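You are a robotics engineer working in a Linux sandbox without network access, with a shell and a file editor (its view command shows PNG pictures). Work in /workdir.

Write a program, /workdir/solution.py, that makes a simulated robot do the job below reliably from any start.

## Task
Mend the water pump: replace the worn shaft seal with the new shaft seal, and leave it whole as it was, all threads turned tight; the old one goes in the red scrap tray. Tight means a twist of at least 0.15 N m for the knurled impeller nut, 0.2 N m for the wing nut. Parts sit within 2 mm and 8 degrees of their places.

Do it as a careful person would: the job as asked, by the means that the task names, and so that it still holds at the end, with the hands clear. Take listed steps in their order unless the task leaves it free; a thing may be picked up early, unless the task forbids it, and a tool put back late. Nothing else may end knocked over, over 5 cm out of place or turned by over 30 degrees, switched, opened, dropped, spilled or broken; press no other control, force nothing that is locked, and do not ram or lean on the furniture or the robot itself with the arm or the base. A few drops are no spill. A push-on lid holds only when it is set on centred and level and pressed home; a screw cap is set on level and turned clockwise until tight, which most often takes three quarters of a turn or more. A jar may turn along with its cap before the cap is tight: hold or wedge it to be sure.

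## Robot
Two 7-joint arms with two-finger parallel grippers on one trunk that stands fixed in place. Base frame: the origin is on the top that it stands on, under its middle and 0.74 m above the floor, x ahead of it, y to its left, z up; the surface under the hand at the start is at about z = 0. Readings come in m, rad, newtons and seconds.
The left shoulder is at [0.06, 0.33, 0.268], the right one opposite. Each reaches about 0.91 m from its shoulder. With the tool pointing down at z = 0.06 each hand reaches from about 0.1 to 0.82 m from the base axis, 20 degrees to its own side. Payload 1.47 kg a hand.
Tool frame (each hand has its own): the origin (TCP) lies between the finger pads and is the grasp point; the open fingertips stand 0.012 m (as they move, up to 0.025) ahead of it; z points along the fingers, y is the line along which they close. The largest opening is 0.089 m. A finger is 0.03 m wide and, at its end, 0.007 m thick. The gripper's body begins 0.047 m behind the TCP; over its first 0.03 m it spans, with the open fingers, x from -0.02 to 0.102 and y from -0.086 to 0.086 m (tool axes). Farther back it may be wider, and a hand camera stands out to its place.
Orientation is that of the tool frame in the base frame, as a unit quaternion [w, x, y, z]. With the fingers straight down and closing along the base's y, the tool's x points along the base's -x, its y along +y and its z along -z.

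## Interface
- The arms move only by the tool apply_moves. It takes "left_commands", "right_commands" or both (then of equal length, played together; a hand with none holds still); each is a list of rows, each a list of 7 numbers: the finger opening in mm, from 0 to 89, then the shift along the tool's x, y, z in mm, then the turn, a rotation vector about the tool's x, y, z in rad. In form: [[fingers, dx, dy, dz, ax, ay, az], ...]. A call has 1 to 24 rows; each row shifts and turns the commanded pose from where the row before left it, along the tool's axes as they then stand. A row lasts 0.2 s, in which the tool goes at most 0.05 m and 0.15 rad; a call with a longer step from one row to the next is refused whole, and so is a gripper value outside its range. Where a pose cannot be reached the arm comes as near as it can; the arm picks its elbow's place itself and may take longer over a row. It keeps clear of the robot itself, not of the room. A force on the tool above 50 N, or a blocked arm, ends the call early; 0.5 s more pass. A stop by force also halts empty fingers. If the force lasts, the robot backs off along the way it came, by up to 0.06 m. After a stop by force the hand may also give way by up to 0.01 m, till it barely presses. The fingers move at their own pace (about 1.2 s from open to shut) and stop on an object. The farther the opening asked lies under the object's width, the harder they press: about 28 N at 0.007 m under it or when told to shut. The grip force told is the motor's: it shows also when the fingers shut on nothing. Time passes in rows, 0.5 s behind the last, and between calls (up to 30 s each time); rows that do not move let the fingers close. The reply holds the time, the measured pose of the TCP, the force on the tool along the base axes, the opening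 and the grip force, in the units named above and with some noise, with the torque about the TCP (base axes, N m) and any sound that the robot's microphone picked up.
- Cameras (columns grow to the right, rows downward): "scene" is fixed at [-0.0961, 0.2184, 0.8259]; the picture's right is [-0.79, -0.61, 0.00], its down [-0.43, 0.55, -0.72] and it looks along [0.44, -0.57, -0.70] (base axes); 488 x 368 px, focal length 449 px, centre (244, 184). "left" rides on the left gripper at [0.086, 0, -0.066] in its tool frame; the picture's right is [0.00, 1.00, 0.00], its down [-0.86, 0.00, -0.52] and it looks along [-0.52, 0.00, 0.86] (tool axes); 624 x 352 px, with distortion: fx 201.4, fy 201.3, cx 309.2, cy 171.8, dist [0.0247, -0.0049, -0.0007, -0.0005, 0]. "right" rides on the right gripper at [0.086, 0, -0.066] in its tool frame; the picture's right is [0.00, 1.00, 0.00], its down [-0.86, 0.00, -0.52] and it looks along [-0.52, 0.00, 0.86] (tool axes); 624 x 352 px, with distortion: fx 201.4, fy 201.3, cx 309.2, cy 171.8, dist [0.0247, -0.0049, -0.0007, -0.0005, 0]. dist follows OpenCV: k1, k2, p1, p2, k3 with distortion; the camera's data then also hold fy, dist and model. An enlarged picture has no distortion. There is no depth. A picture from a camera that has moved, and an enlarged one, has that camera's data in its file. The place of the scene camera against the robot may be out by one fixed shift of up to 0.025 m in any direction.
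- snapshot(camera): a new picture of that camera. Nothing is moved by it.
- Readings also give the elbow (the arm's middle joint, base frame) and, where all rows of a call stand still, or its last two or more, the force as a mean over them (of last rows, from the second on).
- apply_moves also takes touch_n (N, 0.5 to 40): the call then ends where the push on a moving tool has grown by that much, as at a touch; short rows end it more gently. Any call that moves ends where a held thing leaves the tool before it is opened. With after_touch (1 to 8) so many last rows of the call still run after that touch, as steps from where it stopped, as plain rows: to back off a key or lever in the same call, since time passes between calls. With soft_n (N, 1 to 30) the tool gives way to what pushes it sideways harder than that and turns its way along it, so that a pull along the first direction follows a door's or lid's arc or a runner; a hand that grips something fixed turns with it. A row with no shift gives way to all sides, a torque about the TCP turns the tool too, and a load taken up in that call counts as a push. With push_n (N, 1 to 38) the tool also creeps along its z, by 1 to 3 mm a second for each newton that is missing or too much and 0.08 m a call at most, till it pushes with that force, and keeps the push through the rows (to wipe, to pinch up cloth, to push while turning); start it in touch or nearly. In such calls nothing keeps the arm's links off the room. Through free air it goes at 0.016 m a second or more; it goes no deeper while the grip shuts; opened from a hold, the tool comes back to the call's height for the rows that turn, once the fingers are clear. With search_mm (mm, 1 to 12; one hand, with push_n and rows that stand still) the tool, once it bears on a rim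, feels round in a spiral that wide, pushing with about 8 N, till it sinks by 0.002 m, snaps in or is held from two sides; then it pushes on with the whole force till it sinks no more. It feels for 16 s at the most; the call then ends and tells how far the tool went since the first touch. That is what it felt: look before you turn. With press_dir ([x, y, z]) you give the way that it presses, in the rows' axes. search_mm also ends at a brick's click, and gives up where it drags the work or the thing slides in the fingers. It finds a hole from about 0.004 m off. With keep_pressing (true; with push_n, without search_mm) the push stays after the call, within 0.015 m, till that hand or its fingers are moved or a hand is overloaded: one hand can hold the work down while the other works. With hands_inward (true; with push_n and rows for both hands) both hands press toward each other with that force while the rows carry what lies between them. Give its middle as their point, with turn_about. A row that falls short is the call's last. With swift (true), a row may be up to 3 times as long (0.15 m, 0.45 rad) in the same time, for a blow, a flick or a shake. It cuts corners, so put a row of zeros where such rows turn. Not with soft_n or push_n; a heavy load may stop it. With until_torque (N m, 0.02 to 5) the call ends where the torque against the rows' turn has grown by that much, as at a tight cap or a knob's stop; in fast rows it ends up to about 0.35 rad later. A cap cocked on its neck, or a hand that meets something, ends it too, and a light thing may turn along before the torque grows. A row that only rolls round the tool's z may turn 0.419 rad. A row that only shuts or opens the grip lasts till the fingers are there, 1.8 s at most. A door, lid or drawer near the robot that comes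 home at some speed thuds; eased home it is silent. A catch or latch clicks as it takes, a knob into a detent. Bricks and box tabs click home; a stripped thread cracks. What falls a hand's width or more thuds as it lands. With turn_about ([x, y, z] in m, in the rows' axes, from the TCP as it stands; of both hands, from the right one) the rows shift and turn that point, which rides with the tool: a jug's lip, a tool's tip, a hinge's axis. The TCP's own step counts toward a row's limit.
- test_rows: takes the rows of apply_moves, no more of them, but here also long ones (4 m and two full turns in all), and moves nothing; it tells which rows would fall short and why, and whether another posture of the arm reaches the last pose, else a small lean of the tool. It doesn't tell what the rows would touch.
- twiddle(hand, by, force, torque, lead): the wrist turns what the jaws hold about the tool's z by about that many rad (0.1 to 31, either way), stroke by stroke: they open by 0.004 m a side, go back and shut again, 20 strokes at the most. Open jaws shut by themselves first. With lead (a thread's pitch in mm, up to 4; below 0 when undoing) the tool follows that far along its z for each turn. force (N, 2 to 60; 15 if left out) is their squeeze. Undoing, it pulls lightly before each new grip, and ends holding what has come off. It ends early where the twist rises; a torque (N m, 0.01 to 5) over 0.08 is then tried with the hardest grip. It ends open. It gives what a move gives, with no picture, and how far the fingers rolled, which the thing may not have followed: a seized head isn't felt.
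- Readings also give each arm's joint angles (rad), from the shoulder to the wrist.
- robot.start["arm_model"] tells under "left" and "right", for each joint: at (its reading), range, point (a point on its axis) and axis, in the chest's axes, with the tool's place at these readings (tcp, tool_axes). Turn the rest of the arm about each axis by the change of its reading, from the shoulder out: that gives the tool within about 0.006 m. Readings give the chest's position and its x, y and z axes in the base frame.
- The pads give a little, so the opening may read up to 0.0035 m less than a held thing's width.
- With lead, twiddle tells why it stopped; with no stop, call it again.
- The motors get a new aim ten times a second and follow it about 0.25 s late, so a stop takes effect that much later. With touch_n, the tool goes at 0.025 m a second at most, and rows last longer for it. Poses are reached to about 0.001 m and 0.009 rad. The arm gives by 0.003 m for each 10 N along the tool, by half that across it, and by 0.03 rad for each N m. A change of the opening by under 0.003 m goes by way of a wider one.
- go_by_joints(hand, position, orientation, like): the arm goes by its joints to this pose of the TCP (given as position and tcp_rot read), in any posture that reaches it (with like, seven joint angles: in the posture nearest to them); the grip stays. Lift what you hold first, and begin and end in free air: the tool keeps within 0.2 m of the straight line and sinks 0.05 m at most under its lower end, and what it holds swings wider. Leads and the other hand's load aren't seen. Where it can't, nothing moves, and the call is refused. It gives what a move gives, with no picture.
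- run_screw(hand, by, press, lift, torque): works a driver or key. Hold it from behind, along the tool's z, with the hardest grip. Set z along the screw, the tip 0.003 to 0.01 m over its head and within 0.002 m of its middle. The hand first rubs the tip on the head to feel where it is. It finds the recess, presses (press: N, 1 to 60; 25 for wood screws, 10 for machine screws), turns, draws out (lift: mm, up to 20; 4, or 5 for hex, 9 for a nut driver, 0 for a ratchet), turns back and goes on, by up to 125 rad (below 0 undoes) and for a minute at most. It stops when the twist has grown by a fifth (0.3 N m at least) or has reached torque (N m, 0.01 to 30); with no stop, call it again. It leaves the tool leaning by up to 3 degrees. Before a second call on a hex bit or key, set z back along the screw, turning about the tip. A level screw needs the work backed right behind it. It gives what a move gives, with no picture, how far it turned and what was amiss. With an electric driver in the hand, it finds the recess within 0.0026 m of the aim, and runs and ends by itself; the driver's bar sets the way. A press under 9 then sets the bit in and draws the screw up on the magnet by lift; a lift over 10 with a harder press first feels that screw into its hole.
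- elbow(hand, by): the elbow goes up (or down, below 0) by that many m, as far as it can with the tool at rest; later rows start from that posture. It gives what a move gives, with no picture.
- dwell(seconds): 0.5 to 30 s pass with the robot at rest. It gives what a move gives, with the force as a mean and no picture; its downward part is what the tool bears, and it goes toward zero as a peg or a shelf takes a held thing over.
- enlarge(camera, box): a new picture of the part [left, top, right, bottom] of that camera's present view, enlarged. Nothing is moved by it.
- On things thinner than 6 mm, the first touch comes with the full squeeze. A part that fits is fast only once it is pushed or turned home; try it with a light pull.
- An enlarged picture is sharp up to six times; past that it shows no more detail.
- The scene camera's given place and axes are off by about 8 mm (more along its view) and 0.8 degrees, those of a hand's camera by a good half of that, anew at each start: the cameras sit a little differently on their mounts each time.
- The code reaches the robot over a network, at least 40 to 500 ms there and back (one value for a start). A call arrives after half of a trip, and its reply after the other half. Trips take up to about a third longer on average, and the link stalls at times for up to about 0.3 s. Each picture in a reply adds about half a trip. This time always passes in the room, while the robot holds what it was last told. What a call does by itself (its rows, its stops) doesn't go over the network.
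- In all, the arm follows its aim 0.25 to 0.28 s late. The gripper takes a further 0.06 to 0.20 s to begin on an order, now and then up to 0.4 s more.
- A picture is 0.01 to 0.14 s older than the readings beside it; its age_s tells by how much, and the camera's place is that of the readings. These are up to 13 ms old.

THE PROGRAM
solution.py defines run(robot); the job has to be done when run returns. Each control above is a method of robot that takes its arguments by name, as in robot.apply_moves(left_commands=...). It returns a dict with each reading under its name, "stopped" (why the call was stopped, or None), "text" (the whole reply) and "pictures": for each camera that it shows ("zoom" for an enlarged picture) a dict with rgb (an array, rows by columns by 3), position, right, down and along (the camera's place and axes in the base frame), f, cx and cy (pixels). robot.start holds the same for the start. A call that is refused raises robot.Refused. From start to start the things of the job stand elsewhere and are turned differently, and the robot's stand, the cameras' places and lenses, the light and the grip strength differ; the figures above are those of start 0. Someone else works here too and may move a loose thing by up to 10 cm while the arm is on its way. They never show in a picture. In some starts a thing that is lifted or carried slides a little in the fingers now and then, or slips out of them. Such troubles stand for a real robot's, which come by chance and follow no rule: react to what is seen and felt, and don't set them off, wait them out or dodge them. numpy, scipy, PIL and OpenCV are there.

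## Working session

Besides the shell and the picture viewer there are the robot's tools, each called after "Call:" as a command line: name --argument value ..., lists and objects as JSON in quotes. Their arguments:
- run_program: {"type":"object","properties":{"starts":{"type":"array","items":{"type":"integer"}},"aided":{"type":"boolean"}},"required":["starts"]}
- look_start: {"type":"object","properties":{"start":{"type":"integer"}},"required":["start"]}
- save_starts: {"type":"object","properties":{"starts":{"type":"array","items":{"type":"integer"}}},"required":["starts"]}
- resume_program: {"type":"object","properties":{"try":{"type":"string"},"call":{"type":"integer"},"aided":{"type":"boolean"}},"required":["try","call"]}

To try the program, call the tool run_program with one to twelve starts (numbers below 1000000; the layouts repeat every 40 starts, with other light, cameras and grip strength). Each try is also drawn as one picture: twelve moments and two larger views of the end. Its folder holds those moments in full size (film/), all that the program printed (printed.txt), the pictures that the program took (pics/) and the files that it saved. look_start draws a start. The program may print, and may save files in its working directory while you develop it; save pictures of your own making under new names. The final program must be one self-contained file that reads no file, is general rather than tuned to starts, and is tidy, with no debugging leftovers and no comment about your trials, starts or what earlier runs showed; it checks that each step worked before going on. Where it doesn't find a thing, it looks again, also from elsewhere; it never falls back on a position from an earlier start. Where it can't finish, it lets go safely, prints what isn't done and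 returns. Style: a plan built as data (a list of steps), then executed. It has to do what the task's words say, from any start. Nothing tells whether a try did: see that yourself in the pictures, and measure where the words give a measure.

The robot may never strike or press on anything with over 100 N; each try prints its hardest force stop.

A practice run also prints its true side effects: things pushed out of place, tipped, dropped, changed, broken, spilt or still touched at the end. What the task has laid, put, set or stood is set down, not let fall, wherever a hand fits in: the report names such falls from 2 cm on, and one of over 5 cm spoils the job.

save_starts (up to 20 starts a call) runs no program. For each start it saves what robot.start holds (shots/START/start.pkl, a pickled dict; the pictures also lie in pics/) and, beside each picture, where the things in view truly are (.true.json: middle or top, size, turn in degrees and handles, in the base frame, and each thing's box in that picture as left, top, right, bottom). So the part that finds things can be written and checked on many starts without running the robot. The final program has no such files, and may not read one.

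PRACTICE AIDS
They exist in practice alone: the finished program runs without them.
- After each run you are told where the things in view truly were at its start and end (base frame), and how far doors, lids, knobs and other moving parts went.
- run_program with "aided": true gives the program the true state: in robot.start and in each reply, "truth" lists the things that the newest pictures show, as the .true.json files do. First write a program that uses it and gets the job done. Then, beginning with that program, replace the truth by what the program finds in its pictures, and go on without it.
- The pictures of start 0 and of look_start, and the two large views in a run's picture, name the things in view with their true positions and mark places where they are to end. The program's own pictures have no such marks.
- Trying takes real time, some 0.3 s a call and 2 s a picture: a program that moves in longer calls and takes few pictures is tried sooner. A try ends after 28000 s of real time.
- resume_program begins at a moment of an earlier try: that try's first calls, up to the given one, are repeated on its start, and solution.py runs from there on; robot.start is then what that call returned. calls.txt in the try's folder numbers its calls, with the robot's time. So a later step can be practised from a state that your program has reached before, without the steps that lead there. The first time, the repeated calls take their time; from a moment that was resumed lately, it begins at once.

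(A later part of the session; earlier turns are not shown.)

```bash
cd /workdir; cat src/f_job.py src/g_plan.py
```

```text
# ---------------------------------------------------------------- the job

WIDE_HEIGHT, HOVER = 0.33, 0.045
TWISTS = np.arange(-2.25, 2.3, 0.25)
TILTS = np.radians([0, 7, 13, 18, 24])


class Job:
    """The skills that the plan is made of. Each goes on from the state that the parts are in."""

    def __init__(self, robot):
        self.arm, self.spare_arm = Arm(robot, "right"), Arm(robot, "left")
        self.bench = Bench([self.arm.shoulder, self.spare_arm.shoulder])
        self.hold = None

    # -------- getting about

    def tool_points(self):
        if self.hold is None:
            return hand_points(self.arm.opening)
        return np.concatenate([hand_points(self.hold.part.width), self.hold.points()])

    def route(self, goal):
        """The stances to go through: straight there if that is clear, else up, across and down."""
        start, points = self.arm.stance, self.tool_points()
        way = [start, *self.arm.way(start, goal, 0.02)]
        lacking = self.bench.lacking(way, points, 0.02)
        if lacking.max() <= 0:
            return [goal]
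        height = max(stance.place[2] + max(lack, 0.0) for stance, lack in zip(way, lacking))
        return [stance.level(height) for stance in (start, goal) if height > stance.place[2] + 0.002] + [goal]

    def travel(self, goal):
        *corners, goal = self.route(goal)
        for corner in corners:
            self.arm.go(corner, rest=0)
            self.check_hold()
        self.arm.go(goal, step=0.035)
        self.check_hold()

    def best_stance(self, options, points, without=None):
        """Of (stance, cost) options the one that is in reach and leaves most room for its cost, or None."""
        options = [(stance, cost) for stance, cost in options if self.arm.spans(stance)]
        if not options:
            return None
        room = self.bench.room([stance for stance, _ in options], points, without)
        ranked = sorted((cost - 250 * free, index) for index, ((_, cost), free) in enumerate(zip(options, room)) if free > 0)
        for _, index in ranked[:12]:
            stance = options[index][0]
            corners = [self.arm.stance, *self.route(stance.higher(HOVER)), stance]
            ways = [self.arm.way(a, b) for a, b in zip(corners, corners[1:])]
            if self.arm.reaches([step for way in ways for step in way[::-(len(way) // 4 + 1)][::-1]]):
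                return stance
        return None

    def overlook(self, point, height, ahead=0.0, twist=0.0):
        """Stand over a point, or so that it lies some way toward the camera."""
        for turn in sorted(TWISTS, key=lambda turn: abs(turn - twist)):
            place = at(point, height) - ahead * heading(self.arm.facing(point, turn))
            stance = Stance(place, self.arm.facing(place, turn))
            if self.arm.spans(stance):
                break
        else:
            radius = np.clip(apart(point, self.arm.shoulder), NEAREST + 0.01, FARTHEST)
            stance = Stance(at(self.arm.shoulder + radius * heading(self.arm.facing(point)), height), self.arm.facing(point, twist))
        self.travel(stance.higher(max(self.bench.lacking([stance], self.tool_points(), 0.015)[0], 0.0)))

    # -------- finding things

    def make_room(self):
        """Take the left arm out of the way and bring the right one over the table."""
        spare = self.spare_arm
        aside = spare.shoulder + [0.26, 0.15, 0.42]
        if apart(spare.tcp, aside) > 0.02:
            spare.send(spare.rows([Stance(place, spare.stance.yaw) for place in (at(spare.tcp, aside[2]), aside)]))
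        self.arm.unfold(Stance(self.arm.shoulder + [0.24, 0.18, WIDE_HEIGHT + 0.02], 0.0))

    def wide_views(self, place, shifts=((0.12, 0.22), (-0.04, 0.15), (0.12, -0.2))):
        """Views of the whole table from high up, from several sides of a place."""
        for shift in shifts:
            point = at(place[:2] + shift, 0.0)
            self.overlook(point, WIDE_HEIGHT, twist=self.arm.facing(point))
            yield self.arm.snapshot()

    def near_views(self, place, z):
        """Enlarged views of the surroundings of a place, from several sides, each with its middle."""
        for twist in (0.0, 1.5, -1.5):
            self.overlook(place, 0.27, 0.02, twist)
            yield self.arm.zoom(at(place, z), 0.13), place
        for angle in np.arange(6) * PI / 3:
            middle = place + 0.2 * heading(angle)
            if self.bench.others[self.bench.grid.index(middle)] < 0.2:
                self.overlook(middle, WIDE_HEIGHT, 0.02)
                yield self.arm.zoom(at(middle, z), 0.13), middle

    def find_pump(self):
        """Find the closed pump, and measure on it how the camera sits on the hand."""
        middle = at(self.arm.tcp, 0.0)
        self.arm.send(self.arm.still())
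        for view, turn in zip(chain([self.arm.snapshot()], self.wide_views(middle)), (0.0, 0.45, -0.45, 0.2)):
            for place in likely_places(view, pump_rims(True), middle, 0.35, BLUE, count=1):
                if self.measure_pump(place, turn):
                    return
        raise Trouble("the pump is not to be seen")

    def measure_pump(self, axis, turn):
        arm, views = self.arm, []
        arm.opening = 60
        for height, twist in ((0.26, -1.8), (0.18, -1.8), (0.18, 0.0), (0.18, 1.8), (0.26, 1.8)):
            self.overlook(axis, height, twist=twist + turn)
            views.append(arm.zoom(at(axis, 0.12), 0.02 + 0.22 * height))
            if len(views) == 1:
                axis, match = best_place(views[0], pump_rims(True), axis, 0.03, 0.0012)
                if match < 0.25:
                    return False
        sightings = [(view, pump_rims(True), (0.0, 0.0)) for view in views]
        axis, _ = fit_mount(sightings, arm.mount, axis, 0.0, (0.0012, 0.0005))
        hub = raised(HUB_RIMS, HUB_SEAT)
        yaw, _ = best_yaw(views, on_studs(outline_of(hub)), axis, 0.0, blur=0.0008)
        for side in (1, -1):
            stud = placed(np.array([0, side * STUD_SPAN, STUD_TOP]), axis, yaw)
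            self.overlook(stud, 0.18, twist=0.6 * side)
            views.append(arm.zoom(stud, 0.03))
            sightings += [(view, hub, (0.0, side * STUD_SPAN)) for view in (views[-1], views[0], views[4])]
        axis, yaw = fit_mount(sightings, arm.mount, axis, yaw, (0.0003,))
        axis, yaw, matches = refine_mount(views, arm.mount, axis, yaw)
        if min(matches[:5]) < 0.3:
            arm.mount.error = np.zeros(6)
            return False
        self.bench.pump, self.bench.pump_yaw = axis, outlet_side(views[:5], axis, yaw)
        return True

    def survey(self):
        """Find the tray and the new seal, and see where the table is free."""
        bench, seal, views = self.bench, self.bench.parts["new seal"], []
        for view in self.wide_views(bench.pump, ((0.12, -0.2), (0.08, -0.02), (-0.04, 0.15), (0.12, 0.22))):
            views.append(view)
            if bench.tray is None:
                bench.tray, bench.tray_yaw = see_tray(view, bench.pump, 0.45) or (None, 0.0)
            if seal.state == "lost":
                self.pick_out(seal, view, bench.pump, 0.4)
        if bench.tray is None:
            raise Trouble("the red tray is not to be seen")
        bench.chart(views)
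        if seal.state == "lost":
            seal.place = bench.tray
            self.search(seal)

    def pick_out(self, part, view, middle, reach):
        """Look closer at the likely places of a part on the table, until one of them shows it."""
        others = [other for other in self.bench.parts.values() if other is not part and other.state in ("table", "tray")]
        for place in likely_places(view, part.rims, middle, reach, part.tint):
            if all(apart(place, other.place) > 0.015 for other in others) and self.spot(part, place, 0.006):
                part.state = "table"
                return True
        return False

    def spot(self, part, near, reach):
        """Look closely for a part near a foot point, and note where it stands."""
        found = see_part(self.arm.zoom(near + [0, 0, part.height / 2], min(part.radius, 0.045) + reach + 0.006), part, near, reach)
        if found:
            part.place, part.yaw = found
        return bool(found)

    def search(self, part):
        """Find a part that is not where it was."""
        part.state, last, bench = "lost", at(part.place, 0.0), self.bench
        if apart(last, bench.seat(part)) < 0.03:
            self.overlook(bench.seat(part), 0.18)
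            for part.turns in np.arange(0.0, THREAD / PITCH + 1, 2) if part.stroke else [0.0]:
                if self.spot(part, bench.seat(part), 0.003) and apart(part.place, bench.seat(part)) < 0.0012:
                    part.state = "pump"
                    return
        for view, middle in self.near_views(last, part.height):
            if self.pick_out(part, view, middle, 0.13):
                return
        raise Trouble(f"the {part.name} is not to be seen")

    def check_pump(self):
        """See from where the hand is that the pump stands where it stood, or else find it anew."""
        bench = self.bench
        axis = see_pump(self.arm.zoom(at(bench.pump, 0.11), 0.06), bench.closed, bench.pump, 0.008)
        if axis is not None and apart(axis, bench.pump) < 0.002:
            return True
        for view, middle in self.near_views(bench.pump, 0.1):
            for place in likely_places(view, pump_rims(bench.closed), middle, 0.13, count=1):
                views, axes = [], []
                for twist in (-1.2, 1.2):
                    self.overlook(place, 0.2, 0.05 if self.hold else 0.0, twist)
                    views.append(self.arm.zoom(at(place, 0.11), 0.075))
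                    axes.append(see_pump(views[-1], bench.closed, place, 0.012))
                if all(axis is not None for axis in axes) and apart(*axes) < 0.002:
                    bench.pump = np.mean(axes, 0)
                    bench.pump_yaw = see_pump_yaw(views, bench.closed, bench.pump)
                    return False
        raise Trouble("the pump is not to be seen")

    def check_tray(self):
        """Go over the tray, wherever it stands now."""
        bench = self.bench
        self.overlook(bench.tray, 0.2, 0.03)
        found = see_tray(self.arm.zoom(at(bench.tray, 0.02), 0.1), bench.tray, 0.15)
        views = self.near_views(bench.tray, 0.02)
        while found is None:
            view, middle = next(views, (None, None))
            if view is None:
                raise Trouble("the red tray is not to be seen")
            found = see_tray(self.arm.snapshot(), middle, 0.25)
        moved = apart(found[0], bench.tray) > 0.015
        bench.tray, bench.tray_yaw = found
        if moved:
            self.check_tray()

    # -------- taking hold and letting go

    def check_hold(self):
        if self.hold and self.arm.gap < self.hold.part.width / 2:
            raise Trouble(f"the {self.hold.part.name} has left the fingers")

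    def close_on(self, part, stance):
        """Come down over a part and shut the fingers on it."""
        arm = self.arm
        arm.go(stance.higher(0.02), step=0.03)
        arm.settle(stance.higher(0.02))
        if arm.go(stance, step=0.005, rest=0, touch_n=6) and arm.tcp[2] > stance.place[2] + 0.002:
            raise Trouble(f"the fingers met something over the {part.name}")
        self.shut(part, stance)
        foot = arm.tool.inv().apply(part.place - arm.tcp) * [1, 0, 1]
        self.hold = Hold(part, foot, part.yaw - stance.yaw, stance.tilt)

    def shut(self, part, stance):
        self.arm.settle(stance, opening=0)
        if abs(self.arm.gap - part.width) > 0.1 * part.width + 1.5:
            raise Trouble(f"the fingers did not get the {part.name}")

    def let_go(self, state, foot):
        """Open the fingers and rise clear of the part that they held."""
        part, stance = self.hold.part, self.arm.stance
        part.state, part.place, part.yaw = state, foot, stance.yaw + self.hold.turn
        self.hold = None
        self.arm.open(part.opening)
        self.arm.go(self.arm.stance.higher(HOVER), step=0.02)

    def grip_options(self, part):
        """The ways to take a part that stands on the table, each with its cost."""
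        ahead = self.arm.facing(part.place)
        yaws = [nearest(part.yaw, ahead, PI) + turn for turn in (0, PI, -PI)] if part.flat else ahead - TWISTS
        tips = fingertips(part.width)
        for yaw, tilt, shift in product(yaws, TILTS, (0.0, 0.005)):
            stance = Stance(part.place, yaw, tilt)
            over = part.grip - tips + 0.015 * np.sin(tilt)
            stance.place = part.place + heading(yaw) * shift + [0, 0, over] - stance.tool.apply([0, 0, tips])
            yield stance, 0.3 * abs(ahead - yaw) + 5 * tilt + 60 * shift + 1.2 * (tilt > 0 or shift > 0)

    def pick_up(self, part):
        """Take a part from the table, where it stands when the hand gets there."""
        self.arm.opening = part.opening
        for _ in range(4):
            if part.state == "lost":
                self.search(part)
            if part.state == "pump":
                return
            stance = self.best_stance(self.grip_options(part), hand_points(part.opening), part)
            if stance is None:
                raise Trouble(f"there is no room to take the {part.name}")
            self.travel(stance.higher(HOVER))
            place, yaw = part.place, part.yaw
            if not self.spot(part, place, 0.008):
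                part.state = "lost"
            elif apart(place, part.place) < 0.003 and abs(part.yaw - yaw) < 0.15:
                turn = part.yaw - yaw if part.flat else 0.0
                self.close_on(part, Stance(stance.place + part.place - place, stance.yaw + turn, stance.tilt))
                part.state = "hand"
                self.arm.go(self.arm.stance.higher(HOVER), step=0.02)
                return self.check_hold()
        raise Trouble(f"the {part.name} does not stay where it is seen")

    def lower(self, stance, state):
        """Bring the held part down until it stands, and let it go."""
        arm, hold = self.arm, self.hold
        self.travel(stance.higher(0.02))
        arm.settle(stance.higher(0.02))
        arm.go(stance.higher(0.008), step=0.005, rest=0, touch_n=3) or arm.go(stance.higher(-0.008), step=0.002, rest=0, touch_n=2.5)
        self.check_hold()
        floor = TRAY_FLOOR if state == "tray" else 0.0
        self.let_go(state, at(arm.tcp + arm.tool.apply(hold.foot), floor))

    def park(self):
        """Stand the held part on a free place of the table."""
        hold, part = self.hold, self.hold.part
        points = np.concatenate([hand_points(part.opening), hold.points()])
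        for place in islice(self.bench.free_places(part), 8):
            options = [(hold.stance(place, self.arm.facing(place, twist)), 0.4 * abs(twist)) for twist in TWISTS]
            stance = self.best_stance(options, points)
            if stance:
                self.lower(stance, "table")
                if not self.spot(part, part.place, 0.01):
                    self.search(part)
                return
        raise Trouble(f"there is no free place for the {part.name}")

    # -------- on the pump

    def grip_on_pump(self, part, twist):
        """Shut the fingers on a part that sits on the pump, with the wrist at or near a twist."""
        arm, bench = self.arm, self.bench
        arm.opening = part.opening
        for _ in range(3):
            seat = bench.seat(part)
            self.travel(Stance(at(seat, max(part.seat + part.grip + 0.032, 0.16)), arm.facing(seat, twist)))
            if self.spot(part, seat, 0.005) and apart(part.place, seat) < 0.002:
                break
            self.overlook(bench.pump, 0.2)
            if self.check_pump() and self.spot(part, seat, 0.005):
                break
        else:
            raise Trouble(f"the {part.name} is not to be seen on the pump")
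        part.place = seat
        if part.flat:
            twist = nearest(arm.facing(seat) - part.yaw, np.sign(twist) * (MOST_TWIST - PI / 2), PI)
        else:
            part.yaw = bench.pump_yaw
        self.close_on(part, Stance(seat + [0, 0, part.grip], arm.facing(seat, twist)))

    def regrip(self, nut, turn):
        """Open the fingers, turn the wrist back, and take the nut again."""
        arm, hold, self.hold = self.arm, self.hold, None
        arm.opening = nut.opening
        arm.send(arm.still() + (arm.rolling(turn) if turn else []))
        self.shut(nut, Stance(self.bench.seat(nut) + [0, 0, nut.grip], arm.stance.yaw))
        self.hold = Hold(nut, np.array([0, 0, nut.grip]), hold.turn, 0.0)

    def turn(self, nut, angle, step=MOST_ROLL, **options):
        """Turn the gripped nut, counter-clockwise for a positive angle, and keep count."""
        before = self.arm.stance.yaw
        stopped = self.arm.send(self.arm.rolling(angle, step), **options)
        nut.turns = np.clip(nut.turns + (self.arm.stance.yaw - before) / (2 * PI), 0.0, THREAD / PITCH)
        self.check_hold()
        return stopped

    def comes_off(self, pull, rows):
        """Pull lightly at the gripped nut, and tell whether it comes along."""
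        before = self.arm.tcp[2]
        self.arm.send(self.arm.still(rows), push_n=pull, press_dir=UP)
        self.check_hold()
        return self.arm.tcp[2] > before + 0.004

    def unscrew(self, nut):
        arm = self.arm
        self.grip_on_pump(nut, nut.stroke / 2)
        for _ in range(int(2.5 * THREAD / PITCH * 2 * PI / nut.stroke)):
            before = arm.tcp[2]
            self.turn(nut, arm.twist + nut.stroke / 2, push_n=3, press_dir=UP)
            if arm.tcp[2] > before + 0.006 or (nut.turns > THREAD / PITCH - 0.4 and self.comes_off(4, 3)):
                return
            self.regrip(nut, -nut.stroke)
        raise Trouble(f"the {nut.name} does not come off")

    def lift_off(self, part):
        """Take a part off the pump, straight up."""
        if part.stroke:
            self.unscrew(part)
        else:
            self.grip_on_pump(part, self.arm.facing(self.bench.pump) - nearest(self.bench.pump_yaw, self.arm.facing(self.bench.pump), PI))
        clear = self.arm.stance.level(max(part.guide + 0.008 + part.grip, self.arm.tcp[2]))
        if self.arm.go(clear, step=0.005, touch_n=14):
            raise Trouble(f"the {part.name} sticks")
        part.state = "hand"
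        self.check_hold()

    def seated(self):
        """The stance in which the held part sits on the pump."""
        arm, hold, seat = self.arm, self.hold, self.bench.seat(self.hold.part)
        if hold.part.stroke:
            return hold.stance(seat, arm.facing(seat, -hold.part.stroke / 2), 0.0)
        yaw = nearest(self.bench.pump_yaw - hold.turn, arm.facing(seat))
        return hold.stance(seat, yaw if abs(arm.facing(seat) - yaw) < 2.0 else nearest(yaw, arm.facing(seat), PI), 0.0)

    def insert(self, part):
        """Lower the held part over its shaft or studs, feel for them if need be, and press it home."""
        arm, bench = self.arm, self.bench
        part.turns = THREAD / PITCH if part.stroke else 0.0
        for _ in range(3):
            self.overlook(bench.pump, 0.2, 0.05, arm.facing(bench.pump) - self.seated().yaw)
            if self.check_pump():
                break
        seated = self.seated()
        over = seated.higher(part.guide + 0.005 - bench.seat(part)[2])
        self.travel(over.higher(0.012))
        arm.settle(over.higher(0.012))
        if not arm.go(over, step=0.005, rest=0, touch_n=3):
            arm.settle(over)
            arm.go(seated.higher(-0.004), step=0.004, rest=0, touch_n=3)
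        if not part.stroke and arm.tcp[2] > seated.place[2] + 0.0012:
            arm.go(arm.stance.level(seated.place[2] - 0.004), step=0.003, rest=0, touch_n=8)
        self.check_hold()
        if arm.tcp[2] > seated.place[2] + 0.0015:
            arm.send(arm.still(8), push_n=5 if part.stroke else 10, search_mm=4)
        if not part.stroke:
            arm.send(arm.still(6), push_n=14)
        self.check_hold()
        if arm.tcp[2] > seated.place[2] + 0.002:
            raise Trouble(f"the {part.name} does not go on")
        self.hold.foot = arm.tool.inv().apply(bench.seat(part) - arm.tcp)

    def start_thread(self, nut):
        """Give a nut its first turn about its own axis, and feel that the thread has taken."""
        arm, seat, start = self.arm, self.bench.seat(nut), self.arm.stance.yaw
        angle = min(PI, nut.stroke / 2 - arm.twist)
        yaws = np.linspace(start, start - angle, MOST_ROWS + 1)[1:]
        arm.send(arm.rows([self.hold.stance(seat, yaw, 0.0).level(arm.aim[0][2]) for yaw in yaws]), push_n=4)
        if self.comes_off(3, 3):
            raise Trouble(f"the {nut.name} has not caught its thread")
        nut.state, nut.turns = "pump", nut.turns - angle / (2 * PI)
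        self.regrip(nut, PI)

    def screw_down(self, nut):
        """Run a nut down its thread and tighten it."""
        arm = self.arm
        for _ in range(int(3 * THREAD / PITCH * 2 * PI / nut.stroke)):
            if nut.stroke / 2 - arm.twist < 0.3:
                self.regrip(nut, nut.stroke)
            left, free = nut.stroke / 2 - arm.twist, (nut.turns - 0.15) * 2 * PI
            if free > 0.3:
                stopped = self.turn(nut, -min(left, free), push_n=3, until_torque=0.14)
            else:
                stopped = self.turn(nut, -min(left, 2.5), 0.11, push_n=3, until_torque=0.12)
            if stopped:
                self.regrip(nut, (PI if nut.flat else 2.0) if arm.twist > 0.9 else 0.0)
                if self.turn(nut, -0.9, 0.04, until_torque=nut.torque):
                    self.turn(nut, -nut.nip, 0.04, until_torque=0.15)
                    nut.turns = 0.0
                    return
        raise Trouble(f"the {nut.name} does not get tight")

    # -------- the steps of the plan

    def take_off(self, part):
        if part.state == "pump":
            self.lift_off(part)
        if part.state == "hand":
            self.park()
        if part.state == "lost":
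            self.search(part)

    def scrap(self, part):
        arm, bench = self.arm, self.bench
        if part.state == "pump":
            self.lift_off(part)
        if part.state in ("table", "lost"):
            self.pick_up(part)
        if part.state == "hand":
            self.check_tray()
            spots = [(placed(np.array([x, y, TRAY_FLOOR]), bench.tray, bench.tray_yaw), np.hypot(x, y))
                     for x in (0.0, 0.012, -0.012) for y in (0.0, 0.012, -0.012, 0.02, -0.02)]
            yaws = [nearest(bench.tray_yaw, arm.facing(bench.tray), PI / 2) + turn for turn in np.arange(-2, 3) * PI / 4]
            options = [(self.hold.stance(spot + [0, 0, rise], yaw), 30 * off + 0.3 * abs(arm.facing(spot) - yaw) + 300 * rise)
                       for (spot, off), yaw, rise in product(spots, yaws, (0.0, 0.008))]
            stance = self.best_stance(options, np.concatenate([hand_points(part.opening), self.hold.points()]))
            if stance is None:
                raise Trouble("there is no room for the hand in the tray")
            self.lower(stance, "tray")
        if not self.spot(part, part.place, 0.012):
            raise Trouble(f"the {part.name} is not to be seen in the tray")

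    def put_on(self, part):
        for _ in range(3):
            if part.state in ("table", "lost"):
                self.pick_up(part)
            if part.state == "hand" and (abs(self.hold.tilt) > 0.04 or abs(self.hold.foot[0]) > 0.003):
                self.park()
        if part.state == "hand":
            self.insert(part)
            if part.stroke:
                self.start_thread(part)
        elif part.stroke:
            self.grip_on_pump(part, -part.stroke / 2)
        if part.stroke:
            self.screw_down(part)
        if self.hold:
            self.let_go("pump", self.bench.seat(part))
        seat = self.bench.seat(part)
        if not self.spot(part, seat, 0.005) or apart(part.place, seat) > 0.0015:
            raise Trouble(f"the {part.name} is not seen to sit in its place")

    def stand_back(self):
        self.overlook(self.bench.pump + [0.0, -0.1, 0.0], WIDE_HEIGHT)

    def recover(self):
        """After trouble: leave the hand empty and in free air, and note what became of its part."""
        arm, hold = self.arm, self.hold
        arm.aim_here()
        if hold and hold.part.state == "hand":
            if arm.gap > hold.part.width / 2 and arm.go(arm.stance.higher(0.03), step=0.005, touch_n=7):
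                hold.part.state = "pump"
            elif arm.gap > hold.part.width / 2:
                return self.park()
            else:
                hold.part.state, hold.part.place = "lost", at(arm.tcp, 0.0)
        self.hold = None
        arm.open(hold.part.opening if hold else max(arm.opening, min(arm.gap + 10, 89), 30))
        if arm.tcp[2] < 0.25:
            arm.go(arm.stance.higher(HOVER), step=0.02)


# ---------------------------------------------------------------- the plan

PLAN = [
    ("make room for the right arm", Job.make_room, None),
    ("find the pump", Job.find_pump, None),
    ("find the tray and the new seal", Job.survey, None),
    ("take off the first wing nut", Job.take_off, "first wing nut"),
    ("take off the second wing nut", Job.take_off, "second wing nut"),
    ("take off the cover", Job.take_off, "cover"),
    ("take off the knurled nut", Job.take_off, "knurled nut"),
    ("take off the impeller", Job.take_off, "impeller"),
    ("put the worn seal in the red tray", Job.scrap, "worn seal"),
    ("fit the new seal", Job.put_on, "new seal"),
    ("fit the impeller", Job.put_on, "impeller"),
    ("screw the knurled nut on tight", Job.put_on, "knurled nut"),
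    ("fit the cover", Job.put_on, "cover"),
    ("screw the first wing nut on tight", Job.put_on, "first wing nut"),
    ("screw the second wing nut on tight", Job.put_on, "second wing nut"),
    ("take the hand clear", Job.stand_back, None),
]
ATTEMPTS = 4


def carry_out(job, skill, part, troubles):
    """Do one step, with a new attempt after each trouble. Tells whether it is done."""
    for attempt in range(ATTEMPTS + 1):
        try:
            if attempt:
                job.recover()
            if attempt < ATTEMPTS:
                skill(job, *([job.bench.parts[part]] if part else []))
                return True
        except troubles as trouble:
            print(f"Trouble: {trouble}.")
    return False


def run(robot):
    job = Job(robot)
    for number, (_, skill, part) in enumerate(PLAN):
        if not carry_out(job, skill, part, (Trouble, robot.Refused)):
            print("Not done: " + "; ".join(words for words, _, _ in PLAN[number:]) + ".")
            return
    print("The new seal is in, the pump is closed and tight, and the worn seal lies in the red tray.")
```

```bash
cd /workdir; cat dev/t13.py; echo ------; cat dev/t14.py; echo ------; cat dev/t12.py
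```

```text
from t12 import *
HUE={'wing':(0.0,-0.02),'knurled':(0.0,0.0),'cover':(0.03,0.55),'impeller':(0.34,-1.13),'worn':(-0.05,-0.62),'new':(-0.06,0.88)}
def hue(p): return next(v for k,v in HUE.items() if k in p.name)
def tones(image):
    red, green, blue = np.moveaxis(np.log(image + 6.0), -1, 0)
    return np.stack([green - (red + blue) / 2, blue - red, (red + green + blue) / 3], -1)
def likeness(view, part, middle):
    size=part.radius*view.scale(middle)
    h=np.array(hue(part))
    like=np.exp(-0.5*(((tones(view.smooth)[...,:2]-h)/([0.04,0.15]+0.2*np.abs(h)))**2).sum(-1))
    sharp=cv2.GaussianBlur(np.abs(edge_field(view.smooth)),(0,0),0.2*size)
    cue=(like*np.minimum(sharp/0.15,1)).astype(np.float32)
    return np.maximum(cv2.GaussianBlur(cue,(0,0),0.55*size)-0.8*cv2.GaussianBlur(cue,(0,0),1.3*size),0)
def candidates(views, part, middle, reach=0.14, count=6):
    grid=Grid(middle,reach,0.003)
    pts=np.stack([grid.points(z) for z in np.arange(0.006,0.145,0.004)])
    cues=[]
    for v in views:
        px=v.project(pts); cues.append(v.sample(px,likeness(v,part,middle))[...,0]*v.shows(px))
    score=np.sqrt(np.array(cues)).mean(0)
    peaks=np.argwhere((score==ndimage.maximum_filter(score,(9,7,7)))&(score>0.1))
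    peaks=sorted(map(tuple,peaks),key=lambda i:-score[i])[:count]
    return [(pts[i],score[i]) for i in peaks]
if __name__=='__main__':
  P=make_parts()
  for r in samples():
    p=P[r['name']]; c=np.array(r['true']['centre']); t=time.time()
    C=candidates(r['wide'],p,r['last'],count=12)
    d=[np.linalg.norm(q-c) for q,_ in C]; k=int(np.argmin(d)) if d else -1
    print(r['s'],r['name'][:12].ljust(12),r['true']['tilt'],'z%.0f'%(c[2]*1e3),'off%.0f'%(apart(c,r['last'])*1e3),'rank',k,'err',(C[k][0]-c)*1e3,'score %.2f'%C[k][1],'top',np.array([s for _,s in C[:4]]),'%.1fs'%(time.time()-t))
------
from t13 import *
def shape_of(part):
    """edges, and the two faces that meet at each"""
    edges,faces=[],[]
    def add(radius,z,up,wall,count=24):
        e=ring(radius,z,count=count); out=e[:,0]*[1,1,0]/radius; top=np.tile([0,0,up],(count,1))
        edges.append(e); faces.append(np.stack([top if up else out,out if wall else top],1))
    body=part.rims[0][1]
    small=part.radius<0.02
    for k,(radius,z) in enumerate(part.rims):
        outer=k==0 or not small and k==len(part.rims)-1 and part.marks is not None
        add(radius,z,1,outer,24 if k==0 else 12)
        if small: add(radius,body-z,-1,outer,24 if k==0 else 12)
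    if 'impeller' in part.name: add(.0239,.006,1,False); add(.033,.006,1,True)
    if part.marks is not None:
        m=part.marks[::3]; edges.append(m); faces.append(np.tile([[0,1,0],[0,-1,0]],(len(m),1,1)))
    return np.concatenate(edges)-[0,0,part.height/2],np.concatenate(faces)
class EdgeMap:
    def __init__(s,view,point,blur):
        s.view=view; s.step=max(blur*view.scale(point),0.7)
        image=cv2.resize(cv2.GaussianBlur(view.rgb,(0,0),s.step),None,fx=1/s.step,fy=1/s.step,interpolation=cv2.INTER_LINEAR)
        e=edge_field(image); s.field=np.stack([e.real,e.imag],-1).astype(np.float32)
def pose_match(view,shape,places,turns,blur):
    edges,faces=shape
    outline=(edges.reshape(-1,3)@turns.transpose(0,2,1)+places[:,None]).reshape(len(places),-1,2,3)
    toward=np.einsum('pji,pj->pi',turns,view.camera()[0]-places)
    visible=(np.einsum('nki,pi->pnk',faces,toward)>0).any(-1)
    m=EdgeMap(view,places.mean(0),blur)
    px=view.project(outline); along=px[...,1,:]-px[...,0,:]
    t=along[...,1]*1j+along[...,0]; t/=np.abs(t)+1e-12
    n=(t.imag+1j*-t.real); wanted=(n.imag+1j*n.real)**2
    found=view.sample((px[...,0,:]+.5)/m.step-.5,m.field)
    return (((found[...,0]*wanted.real+found[...,1]*wanted.imag)*view.shows(px[...,0,:])*visible).sum(-1)/np.maximum(visible.sum(-1),len(edges)*0.4))
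def fit_pose(views,part,place,reach,N=6000,start=None,rounds=((1.0,.0014),(.5,.0012),(.35,.001),(.2,.0007),(.12,.0005),(.06,.0004))):
    rng=np.random.default_rng(0); shape=shape_of(part)
    places=place+rng.normal(0,reach,(N,3))*[1,1,2]; places[:,2]=np.maximum(places[:,2],0.006)
    turns=Rotation.random(N,random_state=1)
    for k,(spread,blur) in enumerate(rounds):
        if k:
            pick=np.repeat(order[:max(len(order)//25,30)][:100],20)[:1500]
            places=places[pick]+rng.normal(0,0.004*spread,(len(pick),3))*[1,1,1.5]
            turns=Rotation.from_rotvec(rng.normal(0,0.35*spread,(len(pick),3)))*turns[pick]
        score=np.mean([pose_match(v,shape,places,turns.as_matrix(),blur) for v in views],0)
        order=np.argsort(-score)
    return places[order[0]],turns[int(order[0])],score[order[0]]
if __name__=='__main__':
  P=make_parts()
  for r in samples():
    p=P[r['name']]; c=np.array(r['true']['centre']); t=time.time()
    if len(sys.argv)>1 and sys.argv[1] not in p.name: continue
    C=candidates(r['wide'],p,r['last'],count=8)
    d=[np.linalg.norm(q-c) for q,_ in C]; k=int(np.argmin(d))
    out=[]
    for views_ in (r['wide'],r['close']):
        q,R,s=fit_pose(views_,p,C[k][0],max(.003,p.radius/7)); a=R.apply([0,0,1]); w=R.apply([1,0,0])
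        out.append('err %s tilt %3.0f roll %3.0f s %.2f'%(np.round((q-c)*1e3).astype(int),np.degrees(np.arccos(a[2])),np.degrees(np.arcsin(w[2])),s))
    j=0 if k else 1
    f=fit_pose(r['wide'],p,C[j][0],.003)[2] if len(C)>1 else 0
    print(r['s'],r['name'][:12].ljust(12),r['true']['tilt'],' | '.join(out),'false %.2f'%f,'%.1fs'%(time.time()-t),flush=True)
------
exec(open('/workdir/dev/off.py').read())
def samples():
    for s in (2,5,10,11,12,14,16,18,19,20):
        M,V=views(f'022_start{s}')
        for r in pickle.load(open(f'/workdir/runs/022_start{s}/drops.pkl','rb')):
            t=r['true']
            if t and not (s==10 and 'wing' in r['name']):
                r['s']=s; r['wide']=V[r['first']:r['first']+6:2]; r['close']=V[r['first']+1:r['first']+6:2]
                # truth at time of the pictures
                yield r
if __name__=='__main__':
    S=list(samples()); P=make_parts()
    def chroma(rgb):
        r,g,b=np.moveaxis(np.log(rgb+6.0),-1,0); return np.stack([g-(r+b)/2,b-r,(r+g+b)/3],-1)
    for r in S:
        p=P[r['name']]; c=np.array(r['true']['centre']); v=r['close'][0]
        if r['true']['tilt'] not in (0,180): continue
        rad,z=p.rims[0]; face=0.8*rad if p.marks is None else 0.7*p.rims[-1][0]
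        if p.flat: face=.005
        col=chroma(v.sample(v.project(ring(face,z-p.height/2)[:,0]+c)))
        w=r['wide'][0]; 
        pump=chroma(w.sample(w.project(placed(np.array([[x,y,.01] for x in(-.055,.055) for y in (-.055,.055)]),r['pump'],r['pump_yaw']))))
        print(r['s'],r['name'][:12].ljust(12),np.median(col,0),'mat',np.median(chroma(w.rgb).reshape(-1,3),0),'pump',np.median(pump,0))
```

```bash
cd /workdir; cat dev/trace.py; echo -----; cat dev/drops.py; echo -----; cat dev/off.py; echo -----
```

```text
# ======== dev tracer (never in the final file)
import time as _time, pickle as _pickle, traceback as _tb, functools as _ft
_LOG=open('log.txt','w',buffering=1); _D=[0]; _T=[0.0]; _TRUTH=[None]; _N=[0]; _JOB=[None]; _VIEWS=[]
def _say(*a): print('%6.1f'%_T[0],' '*_D[0],*a,file=_LOG)
def _f(x):
    if isinstance(x,Part): return x.name
    if isinstance(x,Stance): return 'S(%s y%.0f t%.0f)'%(_f(x.place),np.degrees(x.yaw),np.degrees(x.tilt))
    if isinstance(x,np.ndarray): return str(np.round(x*1000,1).tolist()) if x.size<=6 else 'arr'
    if isinstance(x,(float,np.floating)): return '%.3f'%x
    if isinstance(x,(tuple,list)): return '('+','.join(_f(y) for y in x[:7])+')'
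    if isinstance(x,(str,int,bool,np.bool_)) or x is None: return str(x)
    return type(x).__name__
_NAMES={'first wing nut':'wing nut','second wing nut':'wing nut','cover':'pump cover','knurled nut':'knurled','impeller':'brass impeller','worn seal':'worn','new seal':'new shaft'}
def _true(part,near):
    c=[t for t in _TRUTH[0] or [] if _NAMES[part.name] in t['name'] and 'foot_top_z' in t]
    if not c: return ''
    t=min(c,key=lambda t:apart(t['centre'],near))
    return 'TRUE %s foot %.0f yaw %s tilt %s'%(_f(np.array(t['centre'])),t['foot_top_z'][0]*1000,t['yaw'],t.get('tilt'))
def _wrap(cls,name,quiet=False):
    fn=getattr(cls,name)
    @_ft.wraps(fn)
    def w(self,*a,**k):
        if not quiet: _say('>',name,*map(_f,a))
        _D[0]+=1
        try: r=fn(self,*a,**k)
        except Trouble as e:
            if not getattr(e,'said',0): _say('!! TROUBLE',e); e.said=1
            raise
        finally: _D[0]-=1
        if name=='spot': _say('< spot',a[0].name,'near',_f(a[1]),r,_f(a[0].place),'yaw %.1f'%np.degrees(a[0].yaw),_true(a[0],a[1]),'pic',len(_VIEWS)-1)
        elif name=='measure_pump': _say('< measure',r,_f(self.bench.pump),'%.2f'%np.degrees(self.bench.pump_yaw),_f(self.arm.mount.error))
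        elif name=='survey': _say('< tray',_f(self.bench.tray),'%.0f'%np.degrees(self.bench.tray_yaw)); cv2.imwrite('map.png',np.stack([self.bench.bare*80.,np.sqrt(np.minimum(self.bench.heights(self.bench.grid.points(),0.),.3)/.3)*255,0*self.bench.others],-1)[::-1,::-1])
        elif name=='close_on': _say('< hold',_f(self.hold.foot),'gap %.1f'%self.arm.gap)
        elif name=='turn': _say('< turn',_f(a[1]),r,'turns %.2f'%a[0].turns)
        elif r is not None: _say('<',name,_f(r))
        return r
    setattr(cls,name,w)
for _n,_v in list(vars(Job).items()):
    if callable(_v) and not _n.startswith('_') and _n not in ('tool_points','route','check_hold','wide_views','near_views','grip_options','shut','seated'):
        _wrap(Job,_n,_n in('spot','turn','best_stance','regrip'))
def _peek(name):
    fn=getattr(Job,name)
    def w(self,*a,**k):
        h=self.hold; arm=self.arm; foot=arm.tcp+arm.tool.apply(h.foot)
        v=arm.zoom(foot+[0,0,h.part.height/2],min(h.part.radius,.045)+.012)
        r=see_held(v,h.part,foot,arm.stance.yaw+h.turn)
        c=[t for t in _TRUTH[0] or [] if _NAMES[h.part.name] in t['name'] and 'foot_top_z' in t]
        t=min(c,key=lambda t:np.linalg.norm(t['centre']-foot)) if c else None
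        _say('PEEK',h.part.name,'seen',r and (_f(arm.tool.inv().apply(r[0]-foot)),'lean %.1f'%np.degrees(r[1])),'true',t and (_f(arm.tool.inv().apply(np.array(t['centre'])-[0,0,h.part.height/2]-foot)),t.get('tilt')),'pic',len(_VIEWS)-1)
        return fn(self,*a,**k)
    setattr(Job,name,w)
if 0: _peek("lower"); _peek("insert")
_cf=colour_fits
def colour_fits(view,part,foot):
    radius,z=part.rims[0]; face=0.8*radius if part.marks is None else 0.7*part.rims[-1][0]
    _say('   tint',part.name,'%.2f'%np.median(blueness(view.sample(view.project(ring(face,z)[:,0]+foot)))),'match',np.round([outline_match(view,placed(ring(*r),foot)) for r in part.rims],2))
    return _cf(view,part,foot)
_vinit=View.__init__
def _vi(self,picture,tcp,mount):
    _vinit(self,picture,tcp,mount)
    if picture is _LASTPIC[0]:
        _pickle.dump(dict(pic=picture,tcp=tcp,error=mount.error,place=mount.place,axes=mount.axes.as_quat(),truth=_TRUTH[0],t=_T[0]),open('v%03d.pkl'%len(_VIEWS),'wb')); _VIEWS.append(1)
View.__init__=_vi; _LASTPIC=[None]
class _Proxy:
    def __init__(s,r): s._r=r; s.start=r.start; s.Refused=r.Refused
    def __getattr__(s,name):
        fn=getattr(s._r,name)
        def call(**k):
            t0=_time.time()
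            try: r=fn(**k)
            except Exception as e: _say('REFUSED',name,e); raise
            if name!='test_rows': _N[0]+=1
            if r.get('pictures'):
                _TRUTH[0]=r.get('truth'); _LASTPIC[0]=list(r['pictures'].values())[-1]
            if 'right_position' in r and name!='test_rows':
                _T[0]=r['t']; rows=k.get('right_commands',[])
                w,x,y,z=r['right_tcp_rot']; m=Rotation.from_quat([x,y,z,w]).as_matrix()
                ex=' | '.join(l for l in r['text'].split('\n') if not l.startswith(('t:','left','right_','chest','right joints')))
                ex=ex.replace('the commanded pose is now the measured one','').replace('(right hand)','').split('; the commanded pose now')[0]
                _say('  #%d'%_N[0],name[:5],len(rows),' '.join('%s=%s'%(a[:5],b) for a,b in k.items() if a in('touch_n','push_n','until_torque','search_mm')),'p',_f(np.array(r['right_position'])),'y%.0f l%.1f'%(np.degrees(np.arctan2(m[0,1],-m[1,1])),np.degrees(np.arccos(min(1,-m[2,2])))),'F',r['right_force'],'T',r['right_torque'][2],'w%.1f g%.0f'%(r['right_finger_gap']*1000,r['right_grasp_force']),'J3 %.1f J7 %.1f'%(r['right_joint angles'][2],r['right_joint angles'][6]),ex[:200])
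            elif name=='test_rows' and 'fall short' in r['text']: _say('  test',r['text'][:200].replace('\n',' '))
            return r
        return call
_run=run
def run(robot):
    try: (globals().get('dev_run') or _run)(_Proxy(robot))
    except Exception: _say(_tb.format_exc()); raise
    _say('END')
-----

def dev_run(robot):
    job=Job(robot); arm=job.arm; bench=job.bench
    rng=np.random.default_rng(int(abs(robot.start['right_position'][0]*1e4+robot.start['right_position'][2]*1e6)))
    for _,skill,part in PLAN[:3]: carry_out(job,skill,part,(Trouble,robot.Refused))
    _say('left elbow',job.spare_arm.read('elbow'),job.spare_arm.read('joint angles'))
    recs=[]
    for name,part in bench.parts.items():
        try:
            if part.state=='pump': job.lift_off(part)
            else: job.pick_up(part)
            u=rng.random(); here=arm.stance; seat=bench.seat(part)
            z=max(part.guide+0.008+part.grip,0.165)
            if name=='cover': u=0.5+u/2 if rng.random()<.6 else u
            if u<0.2: kind='seat'; goal=Stance(at(seat+rng.normal(0,.002,3),z+rng.uniform(0,.03)),arm.facing(seat),here.tilt)
            elif u<0.5:
                kind='edge'; p=seat+heading(rng.uniform(0,2*PI))*rng.uniform(.015,.06); goal=Stance(at(p,z+.01),arm.facing(p),here.tilt)
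            else:
                kind='table'; p=next(bench.free_places(part)); goal=Stance(at(p,rng.uniform(.07,.17)),arm.facing(p),here.tilt)
            job.travel(goal)
            job.hold=None; arm.opening=part.width+6
            side=Stance(goal.place+heading(rng.uniform(0,2*PI))*(0.0 if kind=='seat' else 0.02),goal.yaw,goal.tilt)
            arm.send([[part.width+6,*r[1:]] for r in arm.rows(arm.way(goal,side,0.004))]+arm.still(3))
            arm.go(arm.stance.higher(0.05))
            part.state='lost'; last=at(goal.place,0.)
            first=len(_VIEWS); tr=None
            for twist in (0.,1.5,-1.5):
                job.overlook(last,0.27,0.02,twist)
                arm.zoom(at(last,0.05),0.13)
                c=[t for t in _TRUTH[0] or [] if _NAMES[name] in t['name'] and 'foot_top_z' in t]
                if part.flat and name.startswith('second') and recs and recs[0]['true']: c=[t for t in c if apart(t['centre'],recs[0]['true']['centre'])>.004]
                if name.startswith('first'): c=[t for t in c if apart(t['centre'],bench.seat(bench.parts['second wing nut']))>.004]
                if c: tr=c[0]
                arm.zoom(np.array(tr['centre']) if tr else last,min(part.radius,.06)+0.012)
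            recs.append(dict(name=name,kind=kind,last=last,first=first,true=tr,pump=bench.pump,pump_yaw=bench.pump_yaw,tray=bench.tray,tray_yaw=bench.tray_yaw))
            _say('DROP',name,kind,'from',_f(goal.place-bench.pump),'->',tr and (_f(np.array(tr['centre'])-bench.pump),tr['tilt']),'pic',first)
            if tr:
                part.place=np.array(tr['centre'])-[0,0,part.height/2]; part.state='table'
                if apart(part.place,bench.pump)<0.08 and part.place[2]>0.06 and name!='new seal':
                    if apart(part.place,seat)<0.004 and tr['tilt']<4:
                        part.state='pump'; part.turns=6.0 if part.stroke else 0.
                        job.take_off(part)
                    elif part.flat and apart(part.place,bench.pump)<0.05: pass
                    else: _say('blocked')
            _pickle.dump(recs,open('drops.pkl','wb'))
        except (Trouble,robot.Refused) as e:
            _say('skip',name,e)
            try: job.recover()
            except (Trouble,robot.Refused) as e: pass
-----
import pickle,glob,sys,time
sys.path.insert(0,'/workdir')
for f in sorted(glob.glob('/workdir/src/[a-e]_*.py')): exec(compile(open(f).read(),f,'exec'))
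np.set_printoptions(precision=2,suppress=True,linewidth=170)
def quat(q): return Rotation.from_quat([*q[1:],q[0]])
def load(run,n):
    st=pickle.load(open(f'/workdir/shots/{n}/start.pkl','rb'))
    M=Mount(st['pictures']['right'],np.array(st['right_position']),quat(st['right_tcp_rot']))
    S=pickle.load(open(f'/workdir/runs/{run}/right_shots.pkl','rb'))
    V=[]
    for s in S:
        v=View(s['pic'],np.array(s['pose'][0]),M); v.tag=s['tag']; v.truth=s['truth']; V.append(v)
    return M,V
def true(v,name): return [t for t in v.truth if t['name']==name]
def draw(v,outline,scale=1,col=(0,0,255)):
    im=cv2.resize(v.rgb[...,::-1].astype(np.uint8),None,fx=scale,fy=scale,interpolation=cv2.INTER_CUBIC)
    for u in v.project(outline[:,0]):
        if abs(u).max()<5000: cv2.circle(im,tuple(np.round(((u+.5)*scale-.5)*8).astype(int)),5,col,-1,cv2.LINE_AA,3)
    return im
def sheet(ims,cols,name='/tmp/m.png',scale=1):
    h=max(i.shape[0] for i in ims);w=max(i.shape[1] for i in ims);rows=-(-len(ims)//cols)
    o=np.zeros((rows*h,cols*w,3),np.uint8)
    for k,i in enumerate(ims):
        i=np.clip(i,0,255).astype(np.uint8)
        o[k//cols*h:k//cols*h+i.shape[0],k%cols*w:k%cols*w+i.shape[1]]=i if i.ndim==3 else i[...,None]
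    cv2.imwrite(name,cv2.resize(o,None,fx=scale,fy=scale,interpolation=cv2.INTER_AREA))
SET=[0,4,6,13,15,17,22,27,31,34,36,38]
def views(run,error=None):
    V=[];M=None
    for f in sorted(glob.glob(f'/workdir/runs/{run}/v[0-9]*.pkl')):
        d=pickle.load(open(f,'rb'))
        if M is None:
            M=Mount.__new__(Mount); M.place=d['place']; M.axes=Rotation.from_quat(d['axes'])
        M.error=d['error']; v=View(d['pic'],d['tcp'],M); v.truth=d['truth'] or []; v.pic=d['pic']; v.t=d['t']; V.append(v)
    return M,V
-----
```

```bash
cd /workdir; grep -n "TROUBLE" runs/021_start15/log.txt | head; awk '/put_on new seal/{f=1} f{print; n++} n>52{exit}' runs/021_start15/log.txt | cut -c1-230 | tail -32; echo; grep -h "< hold" runs/021_start*/log.txt | awk '{print $NF}' | sort -n | awk '{a[NR]=$1} END{for(i=1;i<=NR;i+=6) printf "%s ", a[i]; print a[NR]}'
```

```text
113: 155.3     !! TROUBLE stopped in row 8 (right hand): the held thing left the tool; the commanded pose is now the measured one
443: 539.4   !! TROUBLE the new seal does not go on
655: 769.5   !! TROUBLE there is no room to take the first wing nut
660: 773.3   !! TROUBLE there is no room to take the first wing nut
665: 776.1   !! TROUBLE there is no room to take the first wing nut
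669: 777.6   !! TROUBLE there is no room to take the first wing nut

2.9 3.0 3.1 3.1 3.2 3.2 3.3 3.4 21.5 21.8 21.9 21.9 22.0 22.1 22.1 22.3 24.5 24.7 24.8 24.9 25.0 25.1 39.8 39.9 40.0 40.2 40.3
```

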